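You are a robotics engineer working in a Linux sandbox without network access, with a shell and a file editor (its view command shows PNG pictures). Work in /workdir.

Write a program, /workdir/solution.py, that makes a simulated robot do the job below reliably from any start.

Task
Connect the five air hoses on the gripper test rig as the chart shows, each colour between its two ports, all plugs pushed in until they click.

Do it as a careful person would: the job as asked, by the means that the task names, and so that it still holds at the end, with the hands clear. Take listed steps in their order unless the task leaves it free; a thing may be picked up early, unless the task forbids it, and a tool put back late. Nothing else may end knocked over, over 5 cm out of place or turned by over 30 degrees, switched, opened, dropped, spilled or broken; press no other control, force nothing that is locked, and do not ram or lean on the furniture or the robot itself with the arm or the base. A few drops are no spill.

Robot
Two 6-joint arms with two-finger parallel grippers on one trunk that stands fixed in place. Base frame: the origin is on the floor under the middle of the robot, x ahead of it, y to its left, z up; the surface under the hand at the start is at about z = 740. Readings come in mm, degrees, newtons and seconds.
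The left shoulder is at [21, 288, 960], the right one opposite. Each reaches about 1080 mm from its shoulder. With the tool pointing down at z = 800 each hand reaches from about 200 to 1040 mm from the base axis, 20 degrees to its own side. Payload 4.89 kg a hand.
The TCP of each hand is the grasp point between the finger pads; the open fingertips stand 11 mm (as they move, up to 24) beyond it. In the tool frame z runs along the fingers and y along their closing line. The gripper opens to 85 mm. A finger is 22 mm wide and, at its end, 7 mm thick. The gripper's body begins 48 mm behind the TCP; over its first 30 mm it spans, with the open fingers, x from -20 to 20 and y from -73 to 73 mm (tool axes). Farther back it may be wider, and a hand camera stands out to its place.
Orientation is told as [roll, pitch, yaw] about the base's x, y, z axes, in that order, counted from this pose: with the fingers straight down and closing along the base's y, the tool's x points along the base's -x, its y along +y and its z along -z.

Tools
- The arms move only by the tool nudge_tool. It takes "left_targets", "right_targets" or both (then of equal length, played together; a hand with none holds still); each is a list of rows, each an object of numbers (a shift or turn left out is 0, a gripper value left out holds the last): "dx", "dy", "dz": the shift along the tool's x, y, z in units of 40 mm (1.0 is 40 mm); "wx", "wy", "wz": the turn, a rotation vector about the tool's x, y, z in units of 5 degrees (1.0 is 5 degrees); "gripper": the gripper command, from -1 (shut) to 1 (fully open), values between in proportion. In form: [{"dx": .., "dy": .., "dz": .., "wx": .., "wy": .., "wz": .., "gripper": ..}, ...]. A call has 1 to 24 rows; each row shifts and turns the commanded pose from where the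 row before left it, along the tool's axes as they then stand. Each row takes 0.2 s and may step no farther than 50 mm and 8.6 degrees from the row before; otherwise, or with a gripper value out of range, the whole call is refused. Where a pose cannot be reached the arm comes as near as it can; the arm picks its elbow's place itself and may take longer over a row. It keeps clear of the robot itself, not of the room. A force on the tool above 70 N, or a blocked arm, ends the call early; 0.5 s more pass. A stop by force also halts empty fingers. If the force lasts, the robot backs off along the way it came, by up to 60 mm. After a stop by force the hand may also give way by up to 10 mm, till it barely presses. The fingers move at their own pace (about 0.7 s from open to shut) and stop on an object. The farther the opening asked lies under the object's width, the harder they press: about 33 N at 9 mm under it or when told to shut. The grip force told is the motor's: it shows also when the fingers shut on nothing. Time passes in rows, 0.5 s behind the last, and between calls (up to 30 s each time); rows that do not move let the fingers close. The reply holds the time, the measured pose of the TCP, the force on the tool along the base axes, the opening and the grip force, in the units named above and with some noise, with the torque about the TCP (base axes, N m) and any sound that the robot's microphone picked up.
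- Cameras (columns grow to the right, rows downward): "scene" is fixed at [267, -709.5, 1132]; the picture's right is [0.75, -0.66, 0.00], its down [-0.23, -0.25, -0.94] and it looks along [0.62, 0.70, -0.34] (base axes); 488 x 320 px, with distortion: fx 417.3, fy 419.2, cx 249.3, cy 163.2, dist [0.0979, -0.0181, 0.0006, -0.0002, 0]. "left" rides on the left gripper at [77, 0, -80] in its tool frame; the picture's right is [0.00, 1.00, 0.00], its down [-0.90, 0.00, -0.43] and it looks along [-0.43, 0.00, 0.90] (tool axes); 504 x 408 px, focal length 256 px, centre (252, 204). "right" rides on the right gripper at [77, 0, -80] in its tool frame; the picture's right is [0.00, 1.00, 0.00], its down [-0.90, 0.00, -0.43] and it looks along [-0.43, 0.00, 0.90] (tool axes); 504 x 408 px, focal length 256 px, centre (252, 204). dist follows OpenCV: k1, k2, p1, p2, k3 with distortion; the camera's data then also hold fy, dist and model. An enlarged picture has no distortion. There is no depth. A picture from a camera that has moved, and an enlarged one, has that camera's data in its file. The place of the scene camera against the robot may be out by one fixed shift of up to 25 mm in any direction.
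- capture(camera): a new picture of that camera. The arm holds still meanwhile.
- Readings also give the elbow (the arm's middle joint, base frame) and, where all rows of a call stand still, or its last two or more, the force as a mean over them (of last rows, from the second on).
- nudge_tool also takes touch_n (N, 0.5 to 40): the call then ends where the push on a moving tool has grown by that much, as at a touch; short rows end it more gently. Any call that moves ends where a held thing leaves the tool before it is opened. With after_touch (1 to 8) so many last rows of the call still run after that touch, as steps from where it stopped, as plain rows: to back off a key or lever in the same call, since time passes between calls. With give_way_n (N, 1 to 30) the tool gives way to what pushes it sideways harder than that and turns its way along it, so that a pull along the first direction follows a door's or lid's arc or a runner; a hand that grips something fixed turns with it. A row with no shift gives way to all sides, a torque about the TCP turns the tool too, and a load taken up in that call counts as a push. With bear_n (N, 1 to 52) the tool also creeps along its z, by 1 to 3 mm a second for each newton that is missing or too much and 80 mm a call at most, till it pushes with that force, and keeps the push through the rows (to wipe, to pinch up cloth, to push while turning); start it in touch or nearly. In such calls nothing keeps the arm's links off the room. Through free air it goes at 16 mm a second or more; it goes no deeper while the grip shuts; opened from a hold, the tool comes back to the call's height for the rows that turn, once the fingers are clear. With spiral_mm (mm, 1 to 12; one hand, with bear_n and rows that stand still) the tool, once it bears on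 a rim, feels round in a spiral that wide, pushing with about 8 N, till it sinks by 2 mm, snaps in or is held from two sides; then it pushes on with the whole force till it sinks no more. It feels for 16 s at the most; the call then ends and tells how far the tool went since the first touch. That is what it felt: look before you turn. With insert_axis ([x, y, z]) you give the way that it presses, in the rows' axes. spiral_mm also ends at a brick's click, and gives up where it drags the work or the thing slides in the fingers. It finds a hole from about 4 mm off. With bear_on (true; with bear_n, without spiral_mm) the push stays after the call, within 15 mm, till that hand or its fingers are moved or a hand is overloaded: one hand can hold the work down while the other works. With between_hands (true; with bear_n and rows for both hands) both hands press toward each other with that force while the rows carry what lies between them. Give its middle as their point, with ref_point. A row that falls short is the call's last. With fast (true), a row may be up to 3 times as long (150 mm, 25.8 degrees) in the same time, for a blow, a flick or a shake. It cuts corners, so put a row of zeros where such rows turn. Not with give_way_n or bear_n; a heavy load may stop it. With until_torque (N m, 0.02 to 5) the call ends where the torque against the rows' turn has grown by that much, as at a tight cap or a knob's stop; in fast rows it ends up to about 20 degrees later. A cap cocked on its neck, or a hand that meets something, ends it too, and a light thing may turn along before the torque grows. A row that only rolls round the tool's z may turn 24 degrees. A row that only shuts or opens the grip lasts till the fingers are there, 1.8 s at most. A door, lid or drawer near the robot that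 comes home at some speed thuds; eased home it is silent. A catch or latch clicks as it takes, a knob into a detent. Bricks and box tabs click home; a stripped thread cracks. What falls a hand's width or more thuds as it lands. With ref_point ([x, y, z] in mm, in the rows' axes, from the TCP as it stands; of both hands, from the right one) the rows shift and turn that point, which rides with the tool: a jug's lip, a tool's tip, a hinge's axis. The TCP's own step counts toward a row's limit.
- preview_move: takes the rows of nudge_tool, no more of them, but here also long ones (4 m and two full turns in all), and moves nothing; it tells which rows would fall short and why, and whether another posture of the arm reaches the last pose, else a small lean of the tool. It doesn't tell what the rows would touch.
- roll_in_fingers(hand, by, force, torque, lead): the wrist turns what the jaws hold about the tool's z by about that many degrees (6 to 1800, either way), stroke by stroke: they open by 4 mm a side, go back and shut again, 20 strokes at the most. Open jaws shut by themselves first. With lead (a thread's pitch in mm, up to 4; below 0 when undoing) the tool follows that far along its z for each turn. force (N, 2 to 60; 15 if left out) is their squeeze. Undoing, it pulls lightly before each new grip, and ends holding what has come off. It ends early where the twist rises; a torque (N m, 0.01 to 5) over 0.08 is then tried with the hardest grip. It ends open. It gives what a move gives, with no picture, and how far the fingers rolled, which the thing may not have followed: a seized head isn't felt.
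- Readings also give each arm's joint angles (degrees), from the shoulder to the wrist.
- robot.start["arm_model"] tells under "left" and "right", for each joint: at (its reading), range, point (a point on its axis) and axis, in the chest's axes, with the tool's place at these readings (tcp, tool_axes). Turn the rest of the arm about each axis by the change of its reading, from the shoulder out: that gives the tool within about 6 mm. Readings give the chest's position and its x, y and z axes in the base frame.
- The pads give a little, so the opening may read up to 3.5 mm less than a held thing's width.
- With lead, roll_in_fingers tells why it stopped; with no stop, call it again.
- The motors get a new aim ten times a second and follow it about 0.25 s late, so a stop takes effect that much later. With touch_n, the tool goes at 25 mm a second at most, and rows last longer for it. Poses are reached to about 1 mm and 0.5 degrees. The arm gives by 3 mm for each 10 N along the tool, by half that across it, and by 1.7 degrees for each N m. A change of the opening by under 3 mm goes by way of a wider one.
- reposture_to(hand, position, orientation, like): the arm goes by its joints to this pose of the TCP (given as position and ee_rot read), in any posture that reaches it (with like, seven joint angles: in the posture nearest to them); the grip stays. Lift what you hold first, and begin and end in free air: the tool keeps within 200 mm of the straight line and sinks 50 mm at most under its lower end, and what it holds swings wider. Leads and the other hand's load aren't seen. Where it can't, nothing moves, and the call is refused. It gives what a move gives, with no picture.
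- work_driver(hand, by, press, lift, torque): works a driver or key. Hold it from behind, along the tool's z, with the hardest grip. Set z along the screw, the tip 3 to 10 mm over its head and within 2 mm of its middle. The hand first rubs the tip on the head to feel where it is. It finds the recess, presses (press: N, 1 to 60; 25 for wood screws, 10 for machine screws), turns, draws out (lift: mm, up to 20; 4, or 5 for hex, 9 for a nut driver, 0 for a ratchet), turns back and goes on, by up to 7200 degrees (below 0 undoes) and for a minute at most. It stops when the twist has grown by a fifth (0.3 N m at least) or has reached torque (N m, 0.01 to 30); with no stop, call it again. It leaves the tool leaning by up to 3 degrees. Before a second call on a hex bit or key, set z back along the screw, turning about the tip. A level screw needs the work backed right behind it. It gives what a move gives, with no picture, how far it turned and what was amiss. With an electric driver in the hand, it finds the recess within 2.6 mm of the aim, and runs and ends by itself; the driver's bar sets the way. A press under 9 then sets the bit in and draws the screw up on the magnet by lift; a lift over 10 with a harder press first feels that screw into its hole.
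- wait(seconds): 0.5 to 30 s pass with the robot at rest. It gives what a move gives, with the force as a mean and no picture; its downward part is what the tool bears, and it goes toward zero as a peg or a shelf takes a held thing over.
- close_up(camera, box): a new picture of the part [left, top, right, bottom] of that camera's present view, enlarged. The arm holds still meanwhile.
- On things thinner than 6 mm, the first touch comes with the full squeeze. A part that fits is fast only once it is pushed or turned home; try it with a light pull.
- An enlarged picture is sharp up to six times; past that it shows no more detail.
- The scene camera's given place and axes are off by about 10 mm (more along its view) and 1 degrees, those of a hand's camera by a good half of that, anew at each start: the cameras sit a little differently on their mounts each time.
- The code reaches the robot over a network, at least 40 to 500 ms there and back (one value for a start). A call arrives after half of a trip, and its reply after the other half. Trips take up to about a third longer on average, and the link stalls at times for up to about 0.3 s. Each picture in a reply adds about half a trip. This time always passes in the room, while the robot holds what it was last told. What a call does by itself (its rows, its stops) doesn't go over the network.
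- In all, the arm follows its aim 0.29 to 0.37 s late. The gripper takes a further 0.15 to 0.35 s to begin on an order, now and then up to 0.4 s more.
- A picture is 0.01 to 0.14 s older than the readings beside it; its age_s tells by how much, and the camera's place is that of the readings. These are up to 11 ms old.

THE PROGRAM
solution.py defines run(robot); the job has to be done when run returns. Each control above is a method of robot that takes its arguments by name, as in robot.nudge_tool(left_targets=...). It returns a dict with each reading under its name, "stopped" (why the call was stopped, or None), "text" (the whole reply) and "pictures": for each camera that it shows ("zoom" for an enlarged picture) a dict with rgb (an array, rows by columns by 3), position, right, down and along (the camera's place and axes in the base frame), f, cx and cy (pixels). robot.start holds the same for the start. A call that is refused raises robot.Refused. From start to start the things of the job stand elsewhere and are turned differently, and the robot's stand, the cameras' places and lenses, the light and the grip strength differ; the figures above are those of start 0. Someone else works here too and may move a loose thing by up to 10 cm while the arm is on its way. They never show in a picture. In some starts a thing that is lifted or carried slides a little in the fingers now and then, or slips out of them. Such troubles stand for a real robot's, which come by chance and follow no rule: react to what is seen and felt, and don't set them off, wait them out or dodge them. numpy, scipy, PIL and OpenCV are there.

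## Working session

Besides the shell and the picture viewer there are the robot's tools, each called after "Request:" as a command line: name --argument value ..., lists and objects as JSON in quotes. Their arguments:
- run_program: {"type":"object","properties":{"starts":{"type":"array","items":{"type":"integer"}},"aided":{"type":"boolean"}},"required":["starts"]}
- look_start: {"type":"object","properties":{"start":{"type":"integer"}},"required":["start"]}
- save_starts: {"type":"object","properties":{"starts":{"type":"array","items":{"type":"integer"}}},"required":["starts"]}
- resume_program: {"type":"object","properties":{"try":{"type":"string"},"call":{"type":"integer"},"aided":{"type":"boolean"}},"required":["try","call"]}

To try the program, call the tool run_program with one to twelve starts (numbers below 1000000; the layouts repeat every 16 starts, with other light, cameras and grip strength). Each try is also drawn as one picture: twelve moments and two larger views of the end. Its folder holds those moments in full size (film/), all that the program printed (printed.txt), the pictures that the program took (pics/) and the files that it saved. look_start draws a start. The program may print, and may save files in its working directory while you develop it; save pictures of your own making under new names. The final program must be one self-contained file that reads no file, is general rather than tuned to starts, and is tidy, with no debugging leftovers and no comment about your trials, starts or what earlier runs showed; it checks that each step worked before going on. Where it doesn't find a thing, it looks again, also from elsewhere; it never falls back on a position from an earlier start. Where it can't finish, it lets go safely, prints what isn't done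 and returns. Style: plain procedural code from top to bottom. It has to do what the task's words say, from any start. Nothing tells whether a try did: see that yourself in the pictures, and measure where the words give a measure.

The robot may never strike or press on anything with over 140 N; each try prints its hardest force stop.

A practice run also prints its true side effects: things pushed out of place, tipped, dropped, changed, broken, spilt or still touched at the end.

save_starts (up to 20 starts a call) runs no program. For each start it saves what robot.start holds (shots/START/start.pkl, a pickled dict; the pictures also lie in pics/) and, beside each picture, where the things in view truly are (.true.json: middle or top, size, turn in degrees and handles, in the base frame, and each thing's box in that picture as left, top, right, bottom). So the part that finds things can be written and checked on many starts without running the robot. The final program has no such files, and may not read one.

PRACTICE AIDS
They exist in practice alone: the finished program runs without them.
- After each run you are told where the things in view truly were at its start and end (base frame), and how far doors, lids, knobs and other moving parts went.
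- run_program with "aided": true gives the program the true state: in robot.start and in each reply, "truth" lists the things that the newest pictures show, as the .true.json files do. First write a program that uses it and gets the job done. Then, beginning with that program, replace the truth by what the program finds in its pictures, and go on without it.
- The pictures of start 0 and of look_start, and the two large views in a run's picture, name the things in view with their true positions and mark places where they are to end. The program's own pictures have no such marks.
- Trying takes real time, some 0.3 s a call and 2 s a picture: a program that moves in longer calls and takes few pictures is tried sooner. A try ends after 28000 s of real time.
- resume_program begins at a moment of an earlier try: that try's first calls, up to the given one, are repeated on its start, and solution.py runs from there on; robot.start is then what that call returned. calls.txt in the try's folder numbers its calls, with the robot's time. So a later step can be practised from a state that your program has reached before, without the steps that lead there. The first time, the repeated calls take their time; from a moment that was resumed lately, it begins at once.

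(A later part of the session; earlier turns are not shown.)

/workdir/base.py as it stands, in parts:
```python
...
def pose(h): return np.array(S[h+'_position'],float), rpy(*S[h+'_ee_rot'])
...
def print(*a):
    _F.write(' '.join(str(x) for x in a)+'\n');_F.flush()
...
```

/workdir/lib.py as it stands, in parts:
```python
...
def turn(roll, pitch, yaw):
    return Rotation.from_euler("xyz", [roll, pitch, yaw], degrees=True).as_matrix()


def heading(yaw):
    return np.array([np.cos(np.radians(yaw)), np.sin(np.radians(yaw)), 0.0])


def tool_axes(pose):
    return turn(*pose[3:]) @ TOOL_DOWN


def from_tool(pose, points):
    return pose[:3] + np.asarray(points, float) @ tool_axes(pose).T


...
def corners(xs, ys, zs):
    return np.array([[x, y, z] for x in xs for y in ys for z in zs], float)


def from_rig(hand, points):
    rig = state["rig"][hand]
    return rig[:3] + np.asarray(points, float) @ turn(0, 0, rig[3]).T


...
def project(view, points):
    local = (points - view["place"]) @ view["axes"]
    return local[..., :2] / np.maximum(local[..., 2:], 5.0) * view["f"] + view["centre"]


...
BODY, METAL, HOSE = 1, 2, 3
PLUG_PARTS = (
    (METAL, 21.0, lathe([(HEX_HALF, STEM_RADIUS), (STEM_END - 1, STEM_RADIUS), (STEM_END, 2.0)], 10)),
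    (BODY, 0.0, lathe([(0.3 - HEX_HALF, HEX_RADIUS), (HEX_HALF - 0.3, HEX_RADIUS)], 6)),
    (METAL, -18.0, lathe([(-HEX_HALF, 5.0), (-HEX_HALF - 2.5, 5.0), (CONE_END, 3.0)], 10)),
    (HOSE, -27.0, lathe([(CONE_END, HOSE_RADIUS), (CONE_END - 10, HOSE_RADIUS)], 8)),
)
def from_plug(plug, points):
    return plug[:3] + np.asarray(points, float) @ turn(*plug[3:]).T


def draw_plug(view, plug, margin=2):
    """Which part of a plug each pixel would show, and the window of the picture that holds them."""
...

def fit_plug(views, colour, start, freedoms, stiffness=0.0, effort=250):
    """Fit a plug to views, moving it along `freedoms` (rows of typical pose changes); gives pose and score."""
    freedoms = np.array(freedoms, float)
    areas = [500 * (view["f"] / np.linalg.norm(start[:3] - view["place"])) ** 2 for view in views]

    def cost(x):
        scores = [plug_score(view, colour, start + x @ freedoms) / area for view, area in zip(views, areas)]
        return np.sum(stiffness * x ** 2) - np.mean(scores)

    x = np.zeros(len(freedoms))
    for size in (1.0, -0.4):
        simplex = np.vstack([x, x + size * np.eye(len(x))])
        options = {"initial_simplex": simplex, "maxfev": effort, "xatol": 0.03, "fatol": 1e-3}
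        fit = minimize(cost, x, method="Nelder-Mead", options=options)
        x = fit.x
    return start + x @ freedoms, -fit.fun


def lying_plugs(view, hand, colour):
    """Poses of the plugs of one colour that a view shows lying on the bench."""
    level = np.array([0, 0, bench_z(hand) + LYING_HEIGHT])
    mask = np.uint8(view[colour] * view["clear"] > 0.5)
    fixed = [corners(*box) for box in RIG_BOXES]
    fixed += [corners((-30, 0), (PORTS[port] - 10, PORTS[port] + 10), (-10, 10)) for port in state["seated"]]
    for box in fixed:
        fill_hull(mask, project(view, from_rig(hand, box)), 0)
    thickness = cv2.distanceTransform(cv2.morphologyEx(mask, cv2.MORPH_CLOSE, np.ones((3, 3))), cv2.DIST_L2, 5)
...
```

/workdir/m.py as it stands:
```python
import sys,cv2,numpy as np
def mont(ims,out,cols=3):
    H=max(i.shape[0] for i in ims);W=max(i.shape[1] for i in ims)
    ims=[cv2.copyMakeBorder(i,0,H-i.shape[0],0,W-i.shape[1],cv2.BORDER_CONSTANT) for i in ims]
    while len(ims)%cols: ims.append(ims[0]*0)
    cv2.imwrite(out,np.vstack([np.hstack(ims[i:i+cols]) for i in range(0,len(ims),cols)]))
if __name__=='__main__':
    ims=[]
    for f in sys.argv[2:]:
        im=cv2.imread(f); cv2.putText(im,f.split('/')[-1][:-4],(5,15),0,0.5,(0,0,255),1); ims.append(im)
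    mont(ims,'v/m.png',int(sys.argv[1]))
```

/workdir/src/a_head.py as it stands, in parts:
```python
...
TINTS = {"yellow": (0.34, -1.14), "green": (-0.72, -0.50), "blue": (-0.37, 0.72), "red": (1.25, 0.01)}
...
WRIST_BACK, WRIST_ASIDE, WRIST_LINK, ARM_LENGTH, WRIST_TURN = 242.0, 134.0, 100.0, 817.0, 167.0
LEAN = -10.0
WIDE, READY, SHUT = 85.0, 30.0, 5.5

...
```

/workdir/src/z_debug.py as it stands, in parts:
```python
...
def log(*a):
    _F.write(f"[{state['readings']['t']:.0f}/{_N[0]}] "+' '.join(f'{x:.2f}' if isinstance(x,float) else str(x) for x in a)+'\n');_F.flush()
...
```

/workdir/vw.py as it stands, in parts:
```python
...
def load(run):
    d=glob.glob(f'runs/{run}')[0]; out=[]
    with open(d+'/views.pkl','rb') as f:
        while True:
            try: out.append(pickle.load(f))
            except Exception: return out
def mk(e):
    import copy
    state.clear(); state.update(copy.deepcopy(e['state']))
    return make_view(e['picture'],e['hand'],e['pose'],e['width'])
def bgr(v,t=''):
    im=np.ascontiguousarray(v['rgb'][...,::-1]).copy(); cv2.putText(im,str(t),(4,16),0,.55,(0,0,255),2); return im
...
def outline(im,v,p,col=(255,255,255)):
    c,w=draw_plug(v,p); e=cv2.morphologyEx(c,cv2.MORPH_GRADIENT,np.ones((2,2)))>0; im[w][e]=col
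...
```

```bash
cd /workdir; python t2.py
```

```text
17 yellow 90 [-0.2  0.1 -0.4] [-4.7 -0.9] 0.88 | [ 0.7 -0.  -1.2] [-1.2 -0.2] 0.53 | 0.4
24 yellow 90 [-0.   0.2 -0.9] [-4.2 -0.2] 0.92 | [-0.3  0.2 -0.8] [-0.4  0.3] 0.53 | 0.6
31 black 91 [-0.8  1.2 -0.9] [-9.  -1.1] 0.92 | [ 0.1  1.1 -1.7] [-6.3 -2.4] 0.39 | 0.6
38 black 91 [ 0.5  0.4 -1.1] [-8.1 -0.4] 0.93 | [ 1.7  0.  -1.8] [-2.6 -0.1] 0.51 | 0.4
45 blue 93 [-1.1  0.7  0.8] [-5.2  0. ] 0.82 | [ 0.6  0.6 -0.9] [-4.   0.6] 0.53 | 0.4
52 blue 90 [-0.7  0.5 -0.1] [-2.6 -0.8] 0.87 | [ 0.3  0.5 -0.9] [-0.9 -0.3] 0.53 | 0.4
59 red 90 [-3.3 -0.1  1.9] [-2.7  0.7] 0.81 | [ 0.8  0.  -1.3] [-0.4  1.3] 0.54 | 0.5
66 red 69 [-1.9 -0.3  1.4] [19.6  0.1] 0.35 | [ 0.7  0.3 -1.2] [20.8 -0.2] 0.53 | 0.5
73 green 91 [-3.7  0.2  2. ] [-0.8  0.2] 0.8 | [ 0.3  0.6 -1.3] [-1.2  1.1] 0.5 | 0.4
80 green 90 [ 0.4  0.3 -1.4] [-3.4 -0.2] 0.87 | [-0.4  0.3 -0.8] [0.7 0.1] 0.5 | 0.4
24 yellow 90 [ 0.8 -0.7 -0.5] [-4.2 -0.5] 0.9 | [ 0.8 -0.8 -0.5] [-0.3  0.2] 0.54 | 0.7
31 black 90 [-1.6  0.2 -0.2] [-11.9  -1.9] 0.89 | [ 0.2  0.2 -1.5] [-10.5  -3.6] 0.35 | 0.7
38 black 90 [-1.2 -0.9 -0.4] [-12.2   0.1] 0.91 | [ 1.5 -0.7 -2.6] [-9.2 -1.3] 0.39 | 0.6
45 blue 92 [ 0.8 -1.4 -0.4] [-4.5  0.1] 0.91 | [ 1.9 -1.5 -1.6] [-3.5  0.3] 0.54 | 0.5
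54 red 91 [ 0.   0.3 -0.4] [-8.5 -0.7] 0.89 | [ 1.5 -0.1 -1.8] [-2.4  0.3] 0.52 | 0.7
70 green 90 [-0.9  0.1 -0.4] [-3.1 -0.4] 0.84 | [ 0.7 -0.1 -1.4] [-0.3  0.4] 0.49 | 0.6
```

View /workdir/v/m.png

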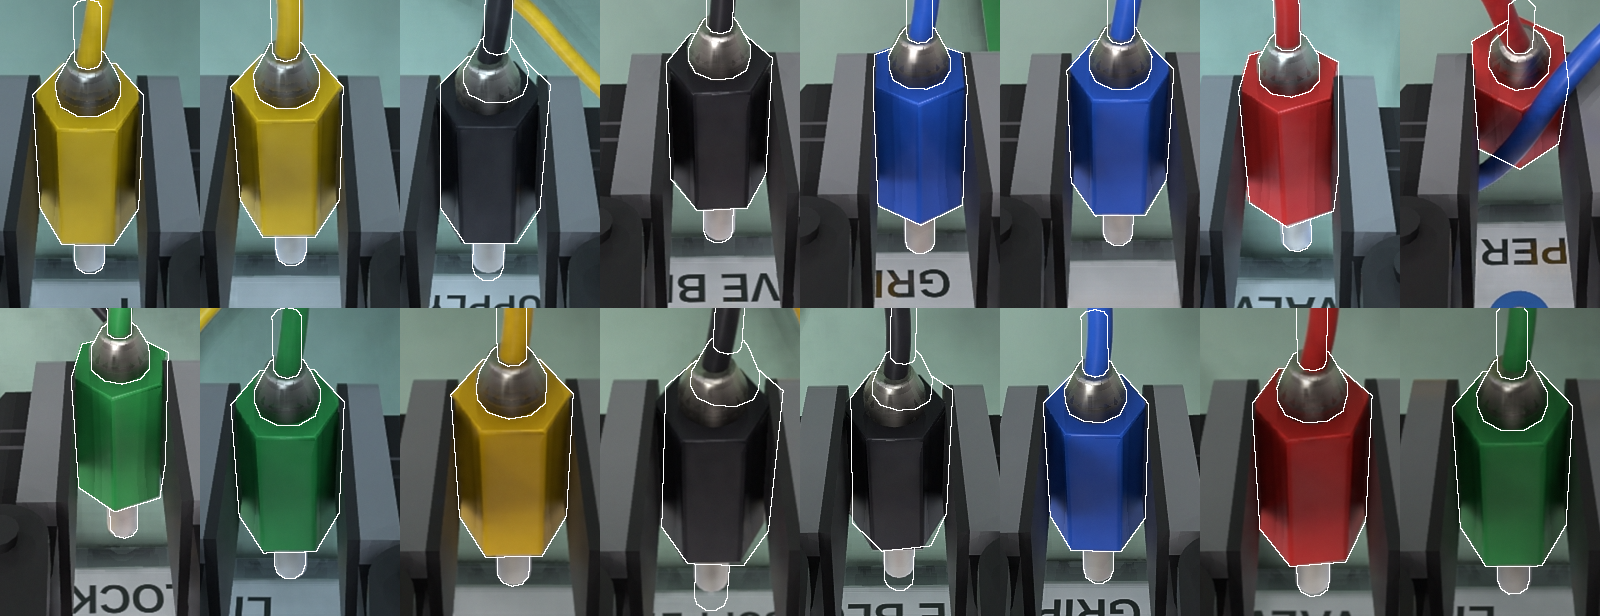

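```bash
cd /workdir; cat >> src/d_plug.py <<'E'
def outline_score(view, plug, blur):
    """How well the outline of a plug at this pose runs along edges of the picture, from 0 to 1."""
    if ("slopes", blur) not in view:
        logs = np.log(cv2.GaussianBlur(view["rgb"].astype(np.float32), (0, 0), blur) + 10) * 0.3 * blur
        across, down = cv2.Sobel(logs, -1, 1, 0), cv2.Sobel(logs, -1, 0, 1)
        view["slopes", blur] = np.dstack([(across ** 2).mean(2), 2 * (across * down).mean(2), (down ** 2).mean(2)])
    canvas, window = draw_plug(view, plug, 6)
    shapes = [(part, points) for part, _, points in PLUG_PARTS[:3]] + [(BODY, PLUG_PARTS[1][2][:6])]
    axes, total, length = turn(*plug[3:]), 0.0, 1.0
    for part, points in shapes:
        hull = cv2.convexHull(np.float32(project(view, plug[:3] + points @ axes.T)))[:, 0]
        sides = np.repeat(np.roll(hull, -1, axis=0) - hull, 5, axis=0)
        pixels = np.repeat(hull, 5, axis=0) + sides * np.tile(np.arange(0.1, 1, 0.2), len(hull))[:, None]
        lengths = np.linalg.norm(sides, axis=1)
        nu, nv = sides[:, 1] / lengths, -sides[:, 0] / lengths
        u, v = np.int32(np.round(pixels - 2 * np.c_[nu, nv]) - [window[1].start, window[0].start]).T
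        shown = canvas[v.clip(0, len(canvas) - 1), u.clip(0, canvas.shape[1] - 1)] == part
        weights = lengths * shown * (lengths < 0.108 * view["f"])
        slopes = cv2.remap(view["slopes", blur], np.float32(pixels)[None], None, cv2.INTER_LINEAR)[0]
        edge = np.sqrt(np.abs((slopes * np.c_[nu * nu, nu * nv, nv * nv]).sum(axis=1)))
        total, length = total + weights @ (edge / (edge + 0.3)), length + weights.sum()
    return total / length


def held_plug(view, colour, pose):
    """The pose of the plug between the fingers of a tool at `pose`, and how sure that is, from 0 to 1."""
    foreign = np.max([view[name] for name in TINTS if name != colour], axis=0)
    solid = 0.3 * (1 - view["mat"]) * (1 - foreign)
    body = 2 * view[colour] - 1 + foreign if colour == "black" else 0.7 * view[colour] + solid - view["mat"]
    metal = 0.5 * view["metal"] + solid - 0.6 * view["mat"] - 0.8 * view[colour] * (colour != "black")
    gains = {BODY: body, METAL: metal, HOSE: view[colour] - 0.5}
    view[colour, "gain"] = {part: gain * view["clear"] for part, gain in gains.items()}
    usual = np.r_[from_tool(pose, HOLD), 0, pose[4] - LEAN, pose[5]]
    ray, left = (usual[:3] - view["place"]) / np.linalg.norm(usual[:3] - view["place"]), heading(pose[5] + 90)
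    freedoms = np.diag([0, 0, 0, 15, 5, 1.5])
    freedoms[:3, :3] = 2 * ray, 1.5 * np.cross(ray, left), 0.7 * left
    stiffness = np.array([0.02, 0, 0.001, 0, 0.001, 0.01])
    fits = []
    for roll in (-20, 0, 20):
        for free in (slice(1, 3), slice(0, 6)):
            plug = fit_plug([view], colour, usual + [0, 0, 0, roll, 0, 0], freedoms[free], stiffness[free])[0]
            for blur in (3.0, 1.5):
                steps = freedoms * np.array([[1, 0.2, 0.3, 0.3, 0.4, 0.4]]).T * blur / 3
                x, cost = descend(lambda x: -outline_score(view, plug + x @ steps, blur), np.zeros(6), 1.0, 300)
                plug = plug + x @ steps
            fits.append((plug, -cost))
    return max(fits, key=lambda fit: fit[1])


E
python - <<'E'
import re
s=open('/workdir/src/d_plug.py').read()
old=s[s.index("    x = np.zeros(len(freedoms))\n"):s.index("def lying_plugs")]
s=s.replace(old,'''    x = descend(cost, np.zeros(len(freedoms)), 1.0, effort)[0]
    x, least = descend(cost, x, -0.4, effort)
    return start + x @ freedoms, -least


''')
s=s.replace('def fit_plug(','''def descend(cost, x, size, effort):
    simplex = np.vstack([x, x + size * np.eye(len(x))])
    options = {"initial_simplex": simplex, "maxfev": effort, "xatol": 0.04, "fatol": 3e-4}
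    fit = minimize(cost, x, method="Nelder-Mead", options=options)
    return fit.x, fit.fun


def fit_plug(''',1)
open('/workdir/src/d_plug.py','w').write(s)
s=open('/workdir/src/a_head.py').read()
s=s.replace("LEAN = -10.0\n","LEAN, HOLD = -10.0, np.array([-2.5, 0.0, 19.9])\n")
open('/workdir/src/a_head.py','w').write(s)
E
tail -c 200 src/d_plug.py | cat -A | tail -3; grep -n -B3 "^def outline_score" src/d_plug.py
cat src/[a-d]_*.py > lib.py
cat > t2.py <<'E'
from vw import *
import time
ims=[]
for run in ('009*7','009*13'):
  L=load(run)
  for i,e in enumerate(L):
    if e['tag']!='insert' or e['width']<10 or L[i-1]['tag']=='insert': continue
    v=mk(e); t=min([t for t in e['truth'] if 'plug' in t['name']],key=lambda t:np.linalg.norm(t['centre']-e['pose'][:3]))
    c=t['name'].split()[0]; t0=time.time()
    p,s=held_plug(v,c,e['pose'])
    print(i,c,t['tilt'],from_plug(p,[4.5,0,0])-t['centre'],p[3:],round(s,2),'tool',(p[:3]-e['pose'][:3])@tool_axes(e['pose']),e['width'],round(time.time()-t0,1))
    im=bgr(v,i); outline(im,v,p); ims.append(im[100:,150:350])
  print([t['centre'] for t in L[-1]['truth'] if 'plug' in t['name']])
mont(ims,'v/m.png',8)
E
python t2.py
```

```text
    return max(fits, key=lambda fit: fit[1])$
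$
$
109-    return plugs
110-
111-
112:def outline_score(view, plug, blur):
17 yellow 90 [ 0.4 -0.  -0.9] [-0.3 -0.6 -0.2] 0.54 tool [-3.6  0.3 20.4] 17.5 1.2
24 yellow 90 [-0.3  0.2 -0.8] [59.6 -0.4  0.3] 0.53 tool [-2.   0.3 20.2] 17.8 1.1
31 black 91 [ 0.8  0.5 -1.8] [ 2.4 -2.3 -0.7] 0.49 tool [-4.  -0.1 21. ] 17.6 1.2
38 black 91 [ 1.2  0.3 -1.5] [-3.9 -2.4  0.5] 0.52 tool [-2.5  0.6 21. ] 17.4 1.0
45 blue 93 [ 0.6  0.7 -0.9] [30.9 -3.9  0.8] 0.52 tool [-4.9  0.6 21.3] 15.1 1.2
52 blue 90 [ 0.3  0.5 -1. ] [-1.6 -0.9 -0.3] 0.53 tool [-3.5  0.4 20.8] 17.3 1.0
59 red 90 [ 0.6 -0.  -1.1] [39.  -0.4  1.2] 0.54 tool [-3.5  1.  25.7] 15.7 1.3
66 red 69 [ 0.7  0.3 -1.2] [-32.1  20.7  -0.1] 0.53 tool [-0.7  0.7 26.1] 15.4 1.1
73 green 91 [ 0.3  0.4 -1.3] [-21.   -1.2   0.7] 0.48 tool [-4.1  1.  25.5] 16.0 1.0
80 green 90 [ 0.5  0.4 -1.5] [-1.3 -0.1  0.5] 0.5 tool [-3.1  0.7 20.1] 17.7 0.9
[[827.0, 119.0, 785.0], [826.0, 33.0, 785.0], [807.0, 102.0, 753.0], [645.0, -148.0, 748.0], [827.0, -155.0, 785.0], [827.0, -35.0, 785.0], [808.0, -128.0, 748.0], [827.0, -206.0, 785.0], [827.0, -103.0, 785.0], [827.0, -244.0, 785.0]]
24 yellow 90 [ 0.8 -0.8 -0.5] [-1.1 -0.3  0.5] 0.53 tool [-2.4 -0.4 20.2] 17.5 1.0
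31 black 90 [ 0.6 -0.7 -1.5] [-0.3 -0.5 -0.8] 0.49 tool [-4.9 -0.7 20.8] 17.6 1.2
38 black 90 [ 1.  -1.3 -1.5] [ 0.5 -1.6  0.5] 0.56 tool [-4.9 -1.2 20.6] 17.5 1.5
45 blue 92 [ 1.2 -1.5 -0.9] [ 2.8 -2.4  0.4] 0.54 tool [-4.4 -0.8 19.5] 17.8 1.1
54 red 91 [ 0.9 -0.  -1.2] [-5.2 -1.3  0.5] 0.52 tool [-3.8 -0.4 20. ] 17.1 1.8
70 green 90 [ 0.8 -0.  -1.5] [-0.6 -0.4  0.5] 0.49 tool [-5.2 -0.3 20.8] 17.5 1.8
[[827.0, 68.0, 785.0], [577.0, 30.0, 727.0], [827.0, -51.0, 785.0], [562.0, -60.0, 669.0], [827.0, -205.0, 785.0], [827.0, -85.0, 785.0], [827.0, -256.0, 785.0], [718.0, -1.0, 757.0], [827.0, -153.0, 785.0], [612.0, -344.0, 748.0]]
```

```bash
cd /workdir; cat > t4.py <<'E'
from vw import *
L=load('009*7'); ims=[]
B=(((2,60),(-232,177),(-40,26)),((12,60),(-145,177),(26,62)),((-4, 95), (-255, 200), (-45, -36)))
for i in (0,2,3,7,10,11):
    e=L[i]; e['state']=L[12]['state']; v=mk(e); im=cv2.resize(bgr(v,i),None,fx=2,fy=2,interpolation=cv2.INTER_CUBIC)
    for b in B[:2]:
        P=project(v,from_rig(e['hand'],corners(*b)))*2+.5
        for a in range(8):
            for k in (1,2,4):
                if a&k==0: cv2.line(im,tuple(np.int32(P[a])),tuple(np.int32(P[a|k])),(0,0,255),1)
    ims.append(im[250:680,100:900])
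mont(ims,'v/m.png',2)
E
python t4.py
```

```text
(no output)
```

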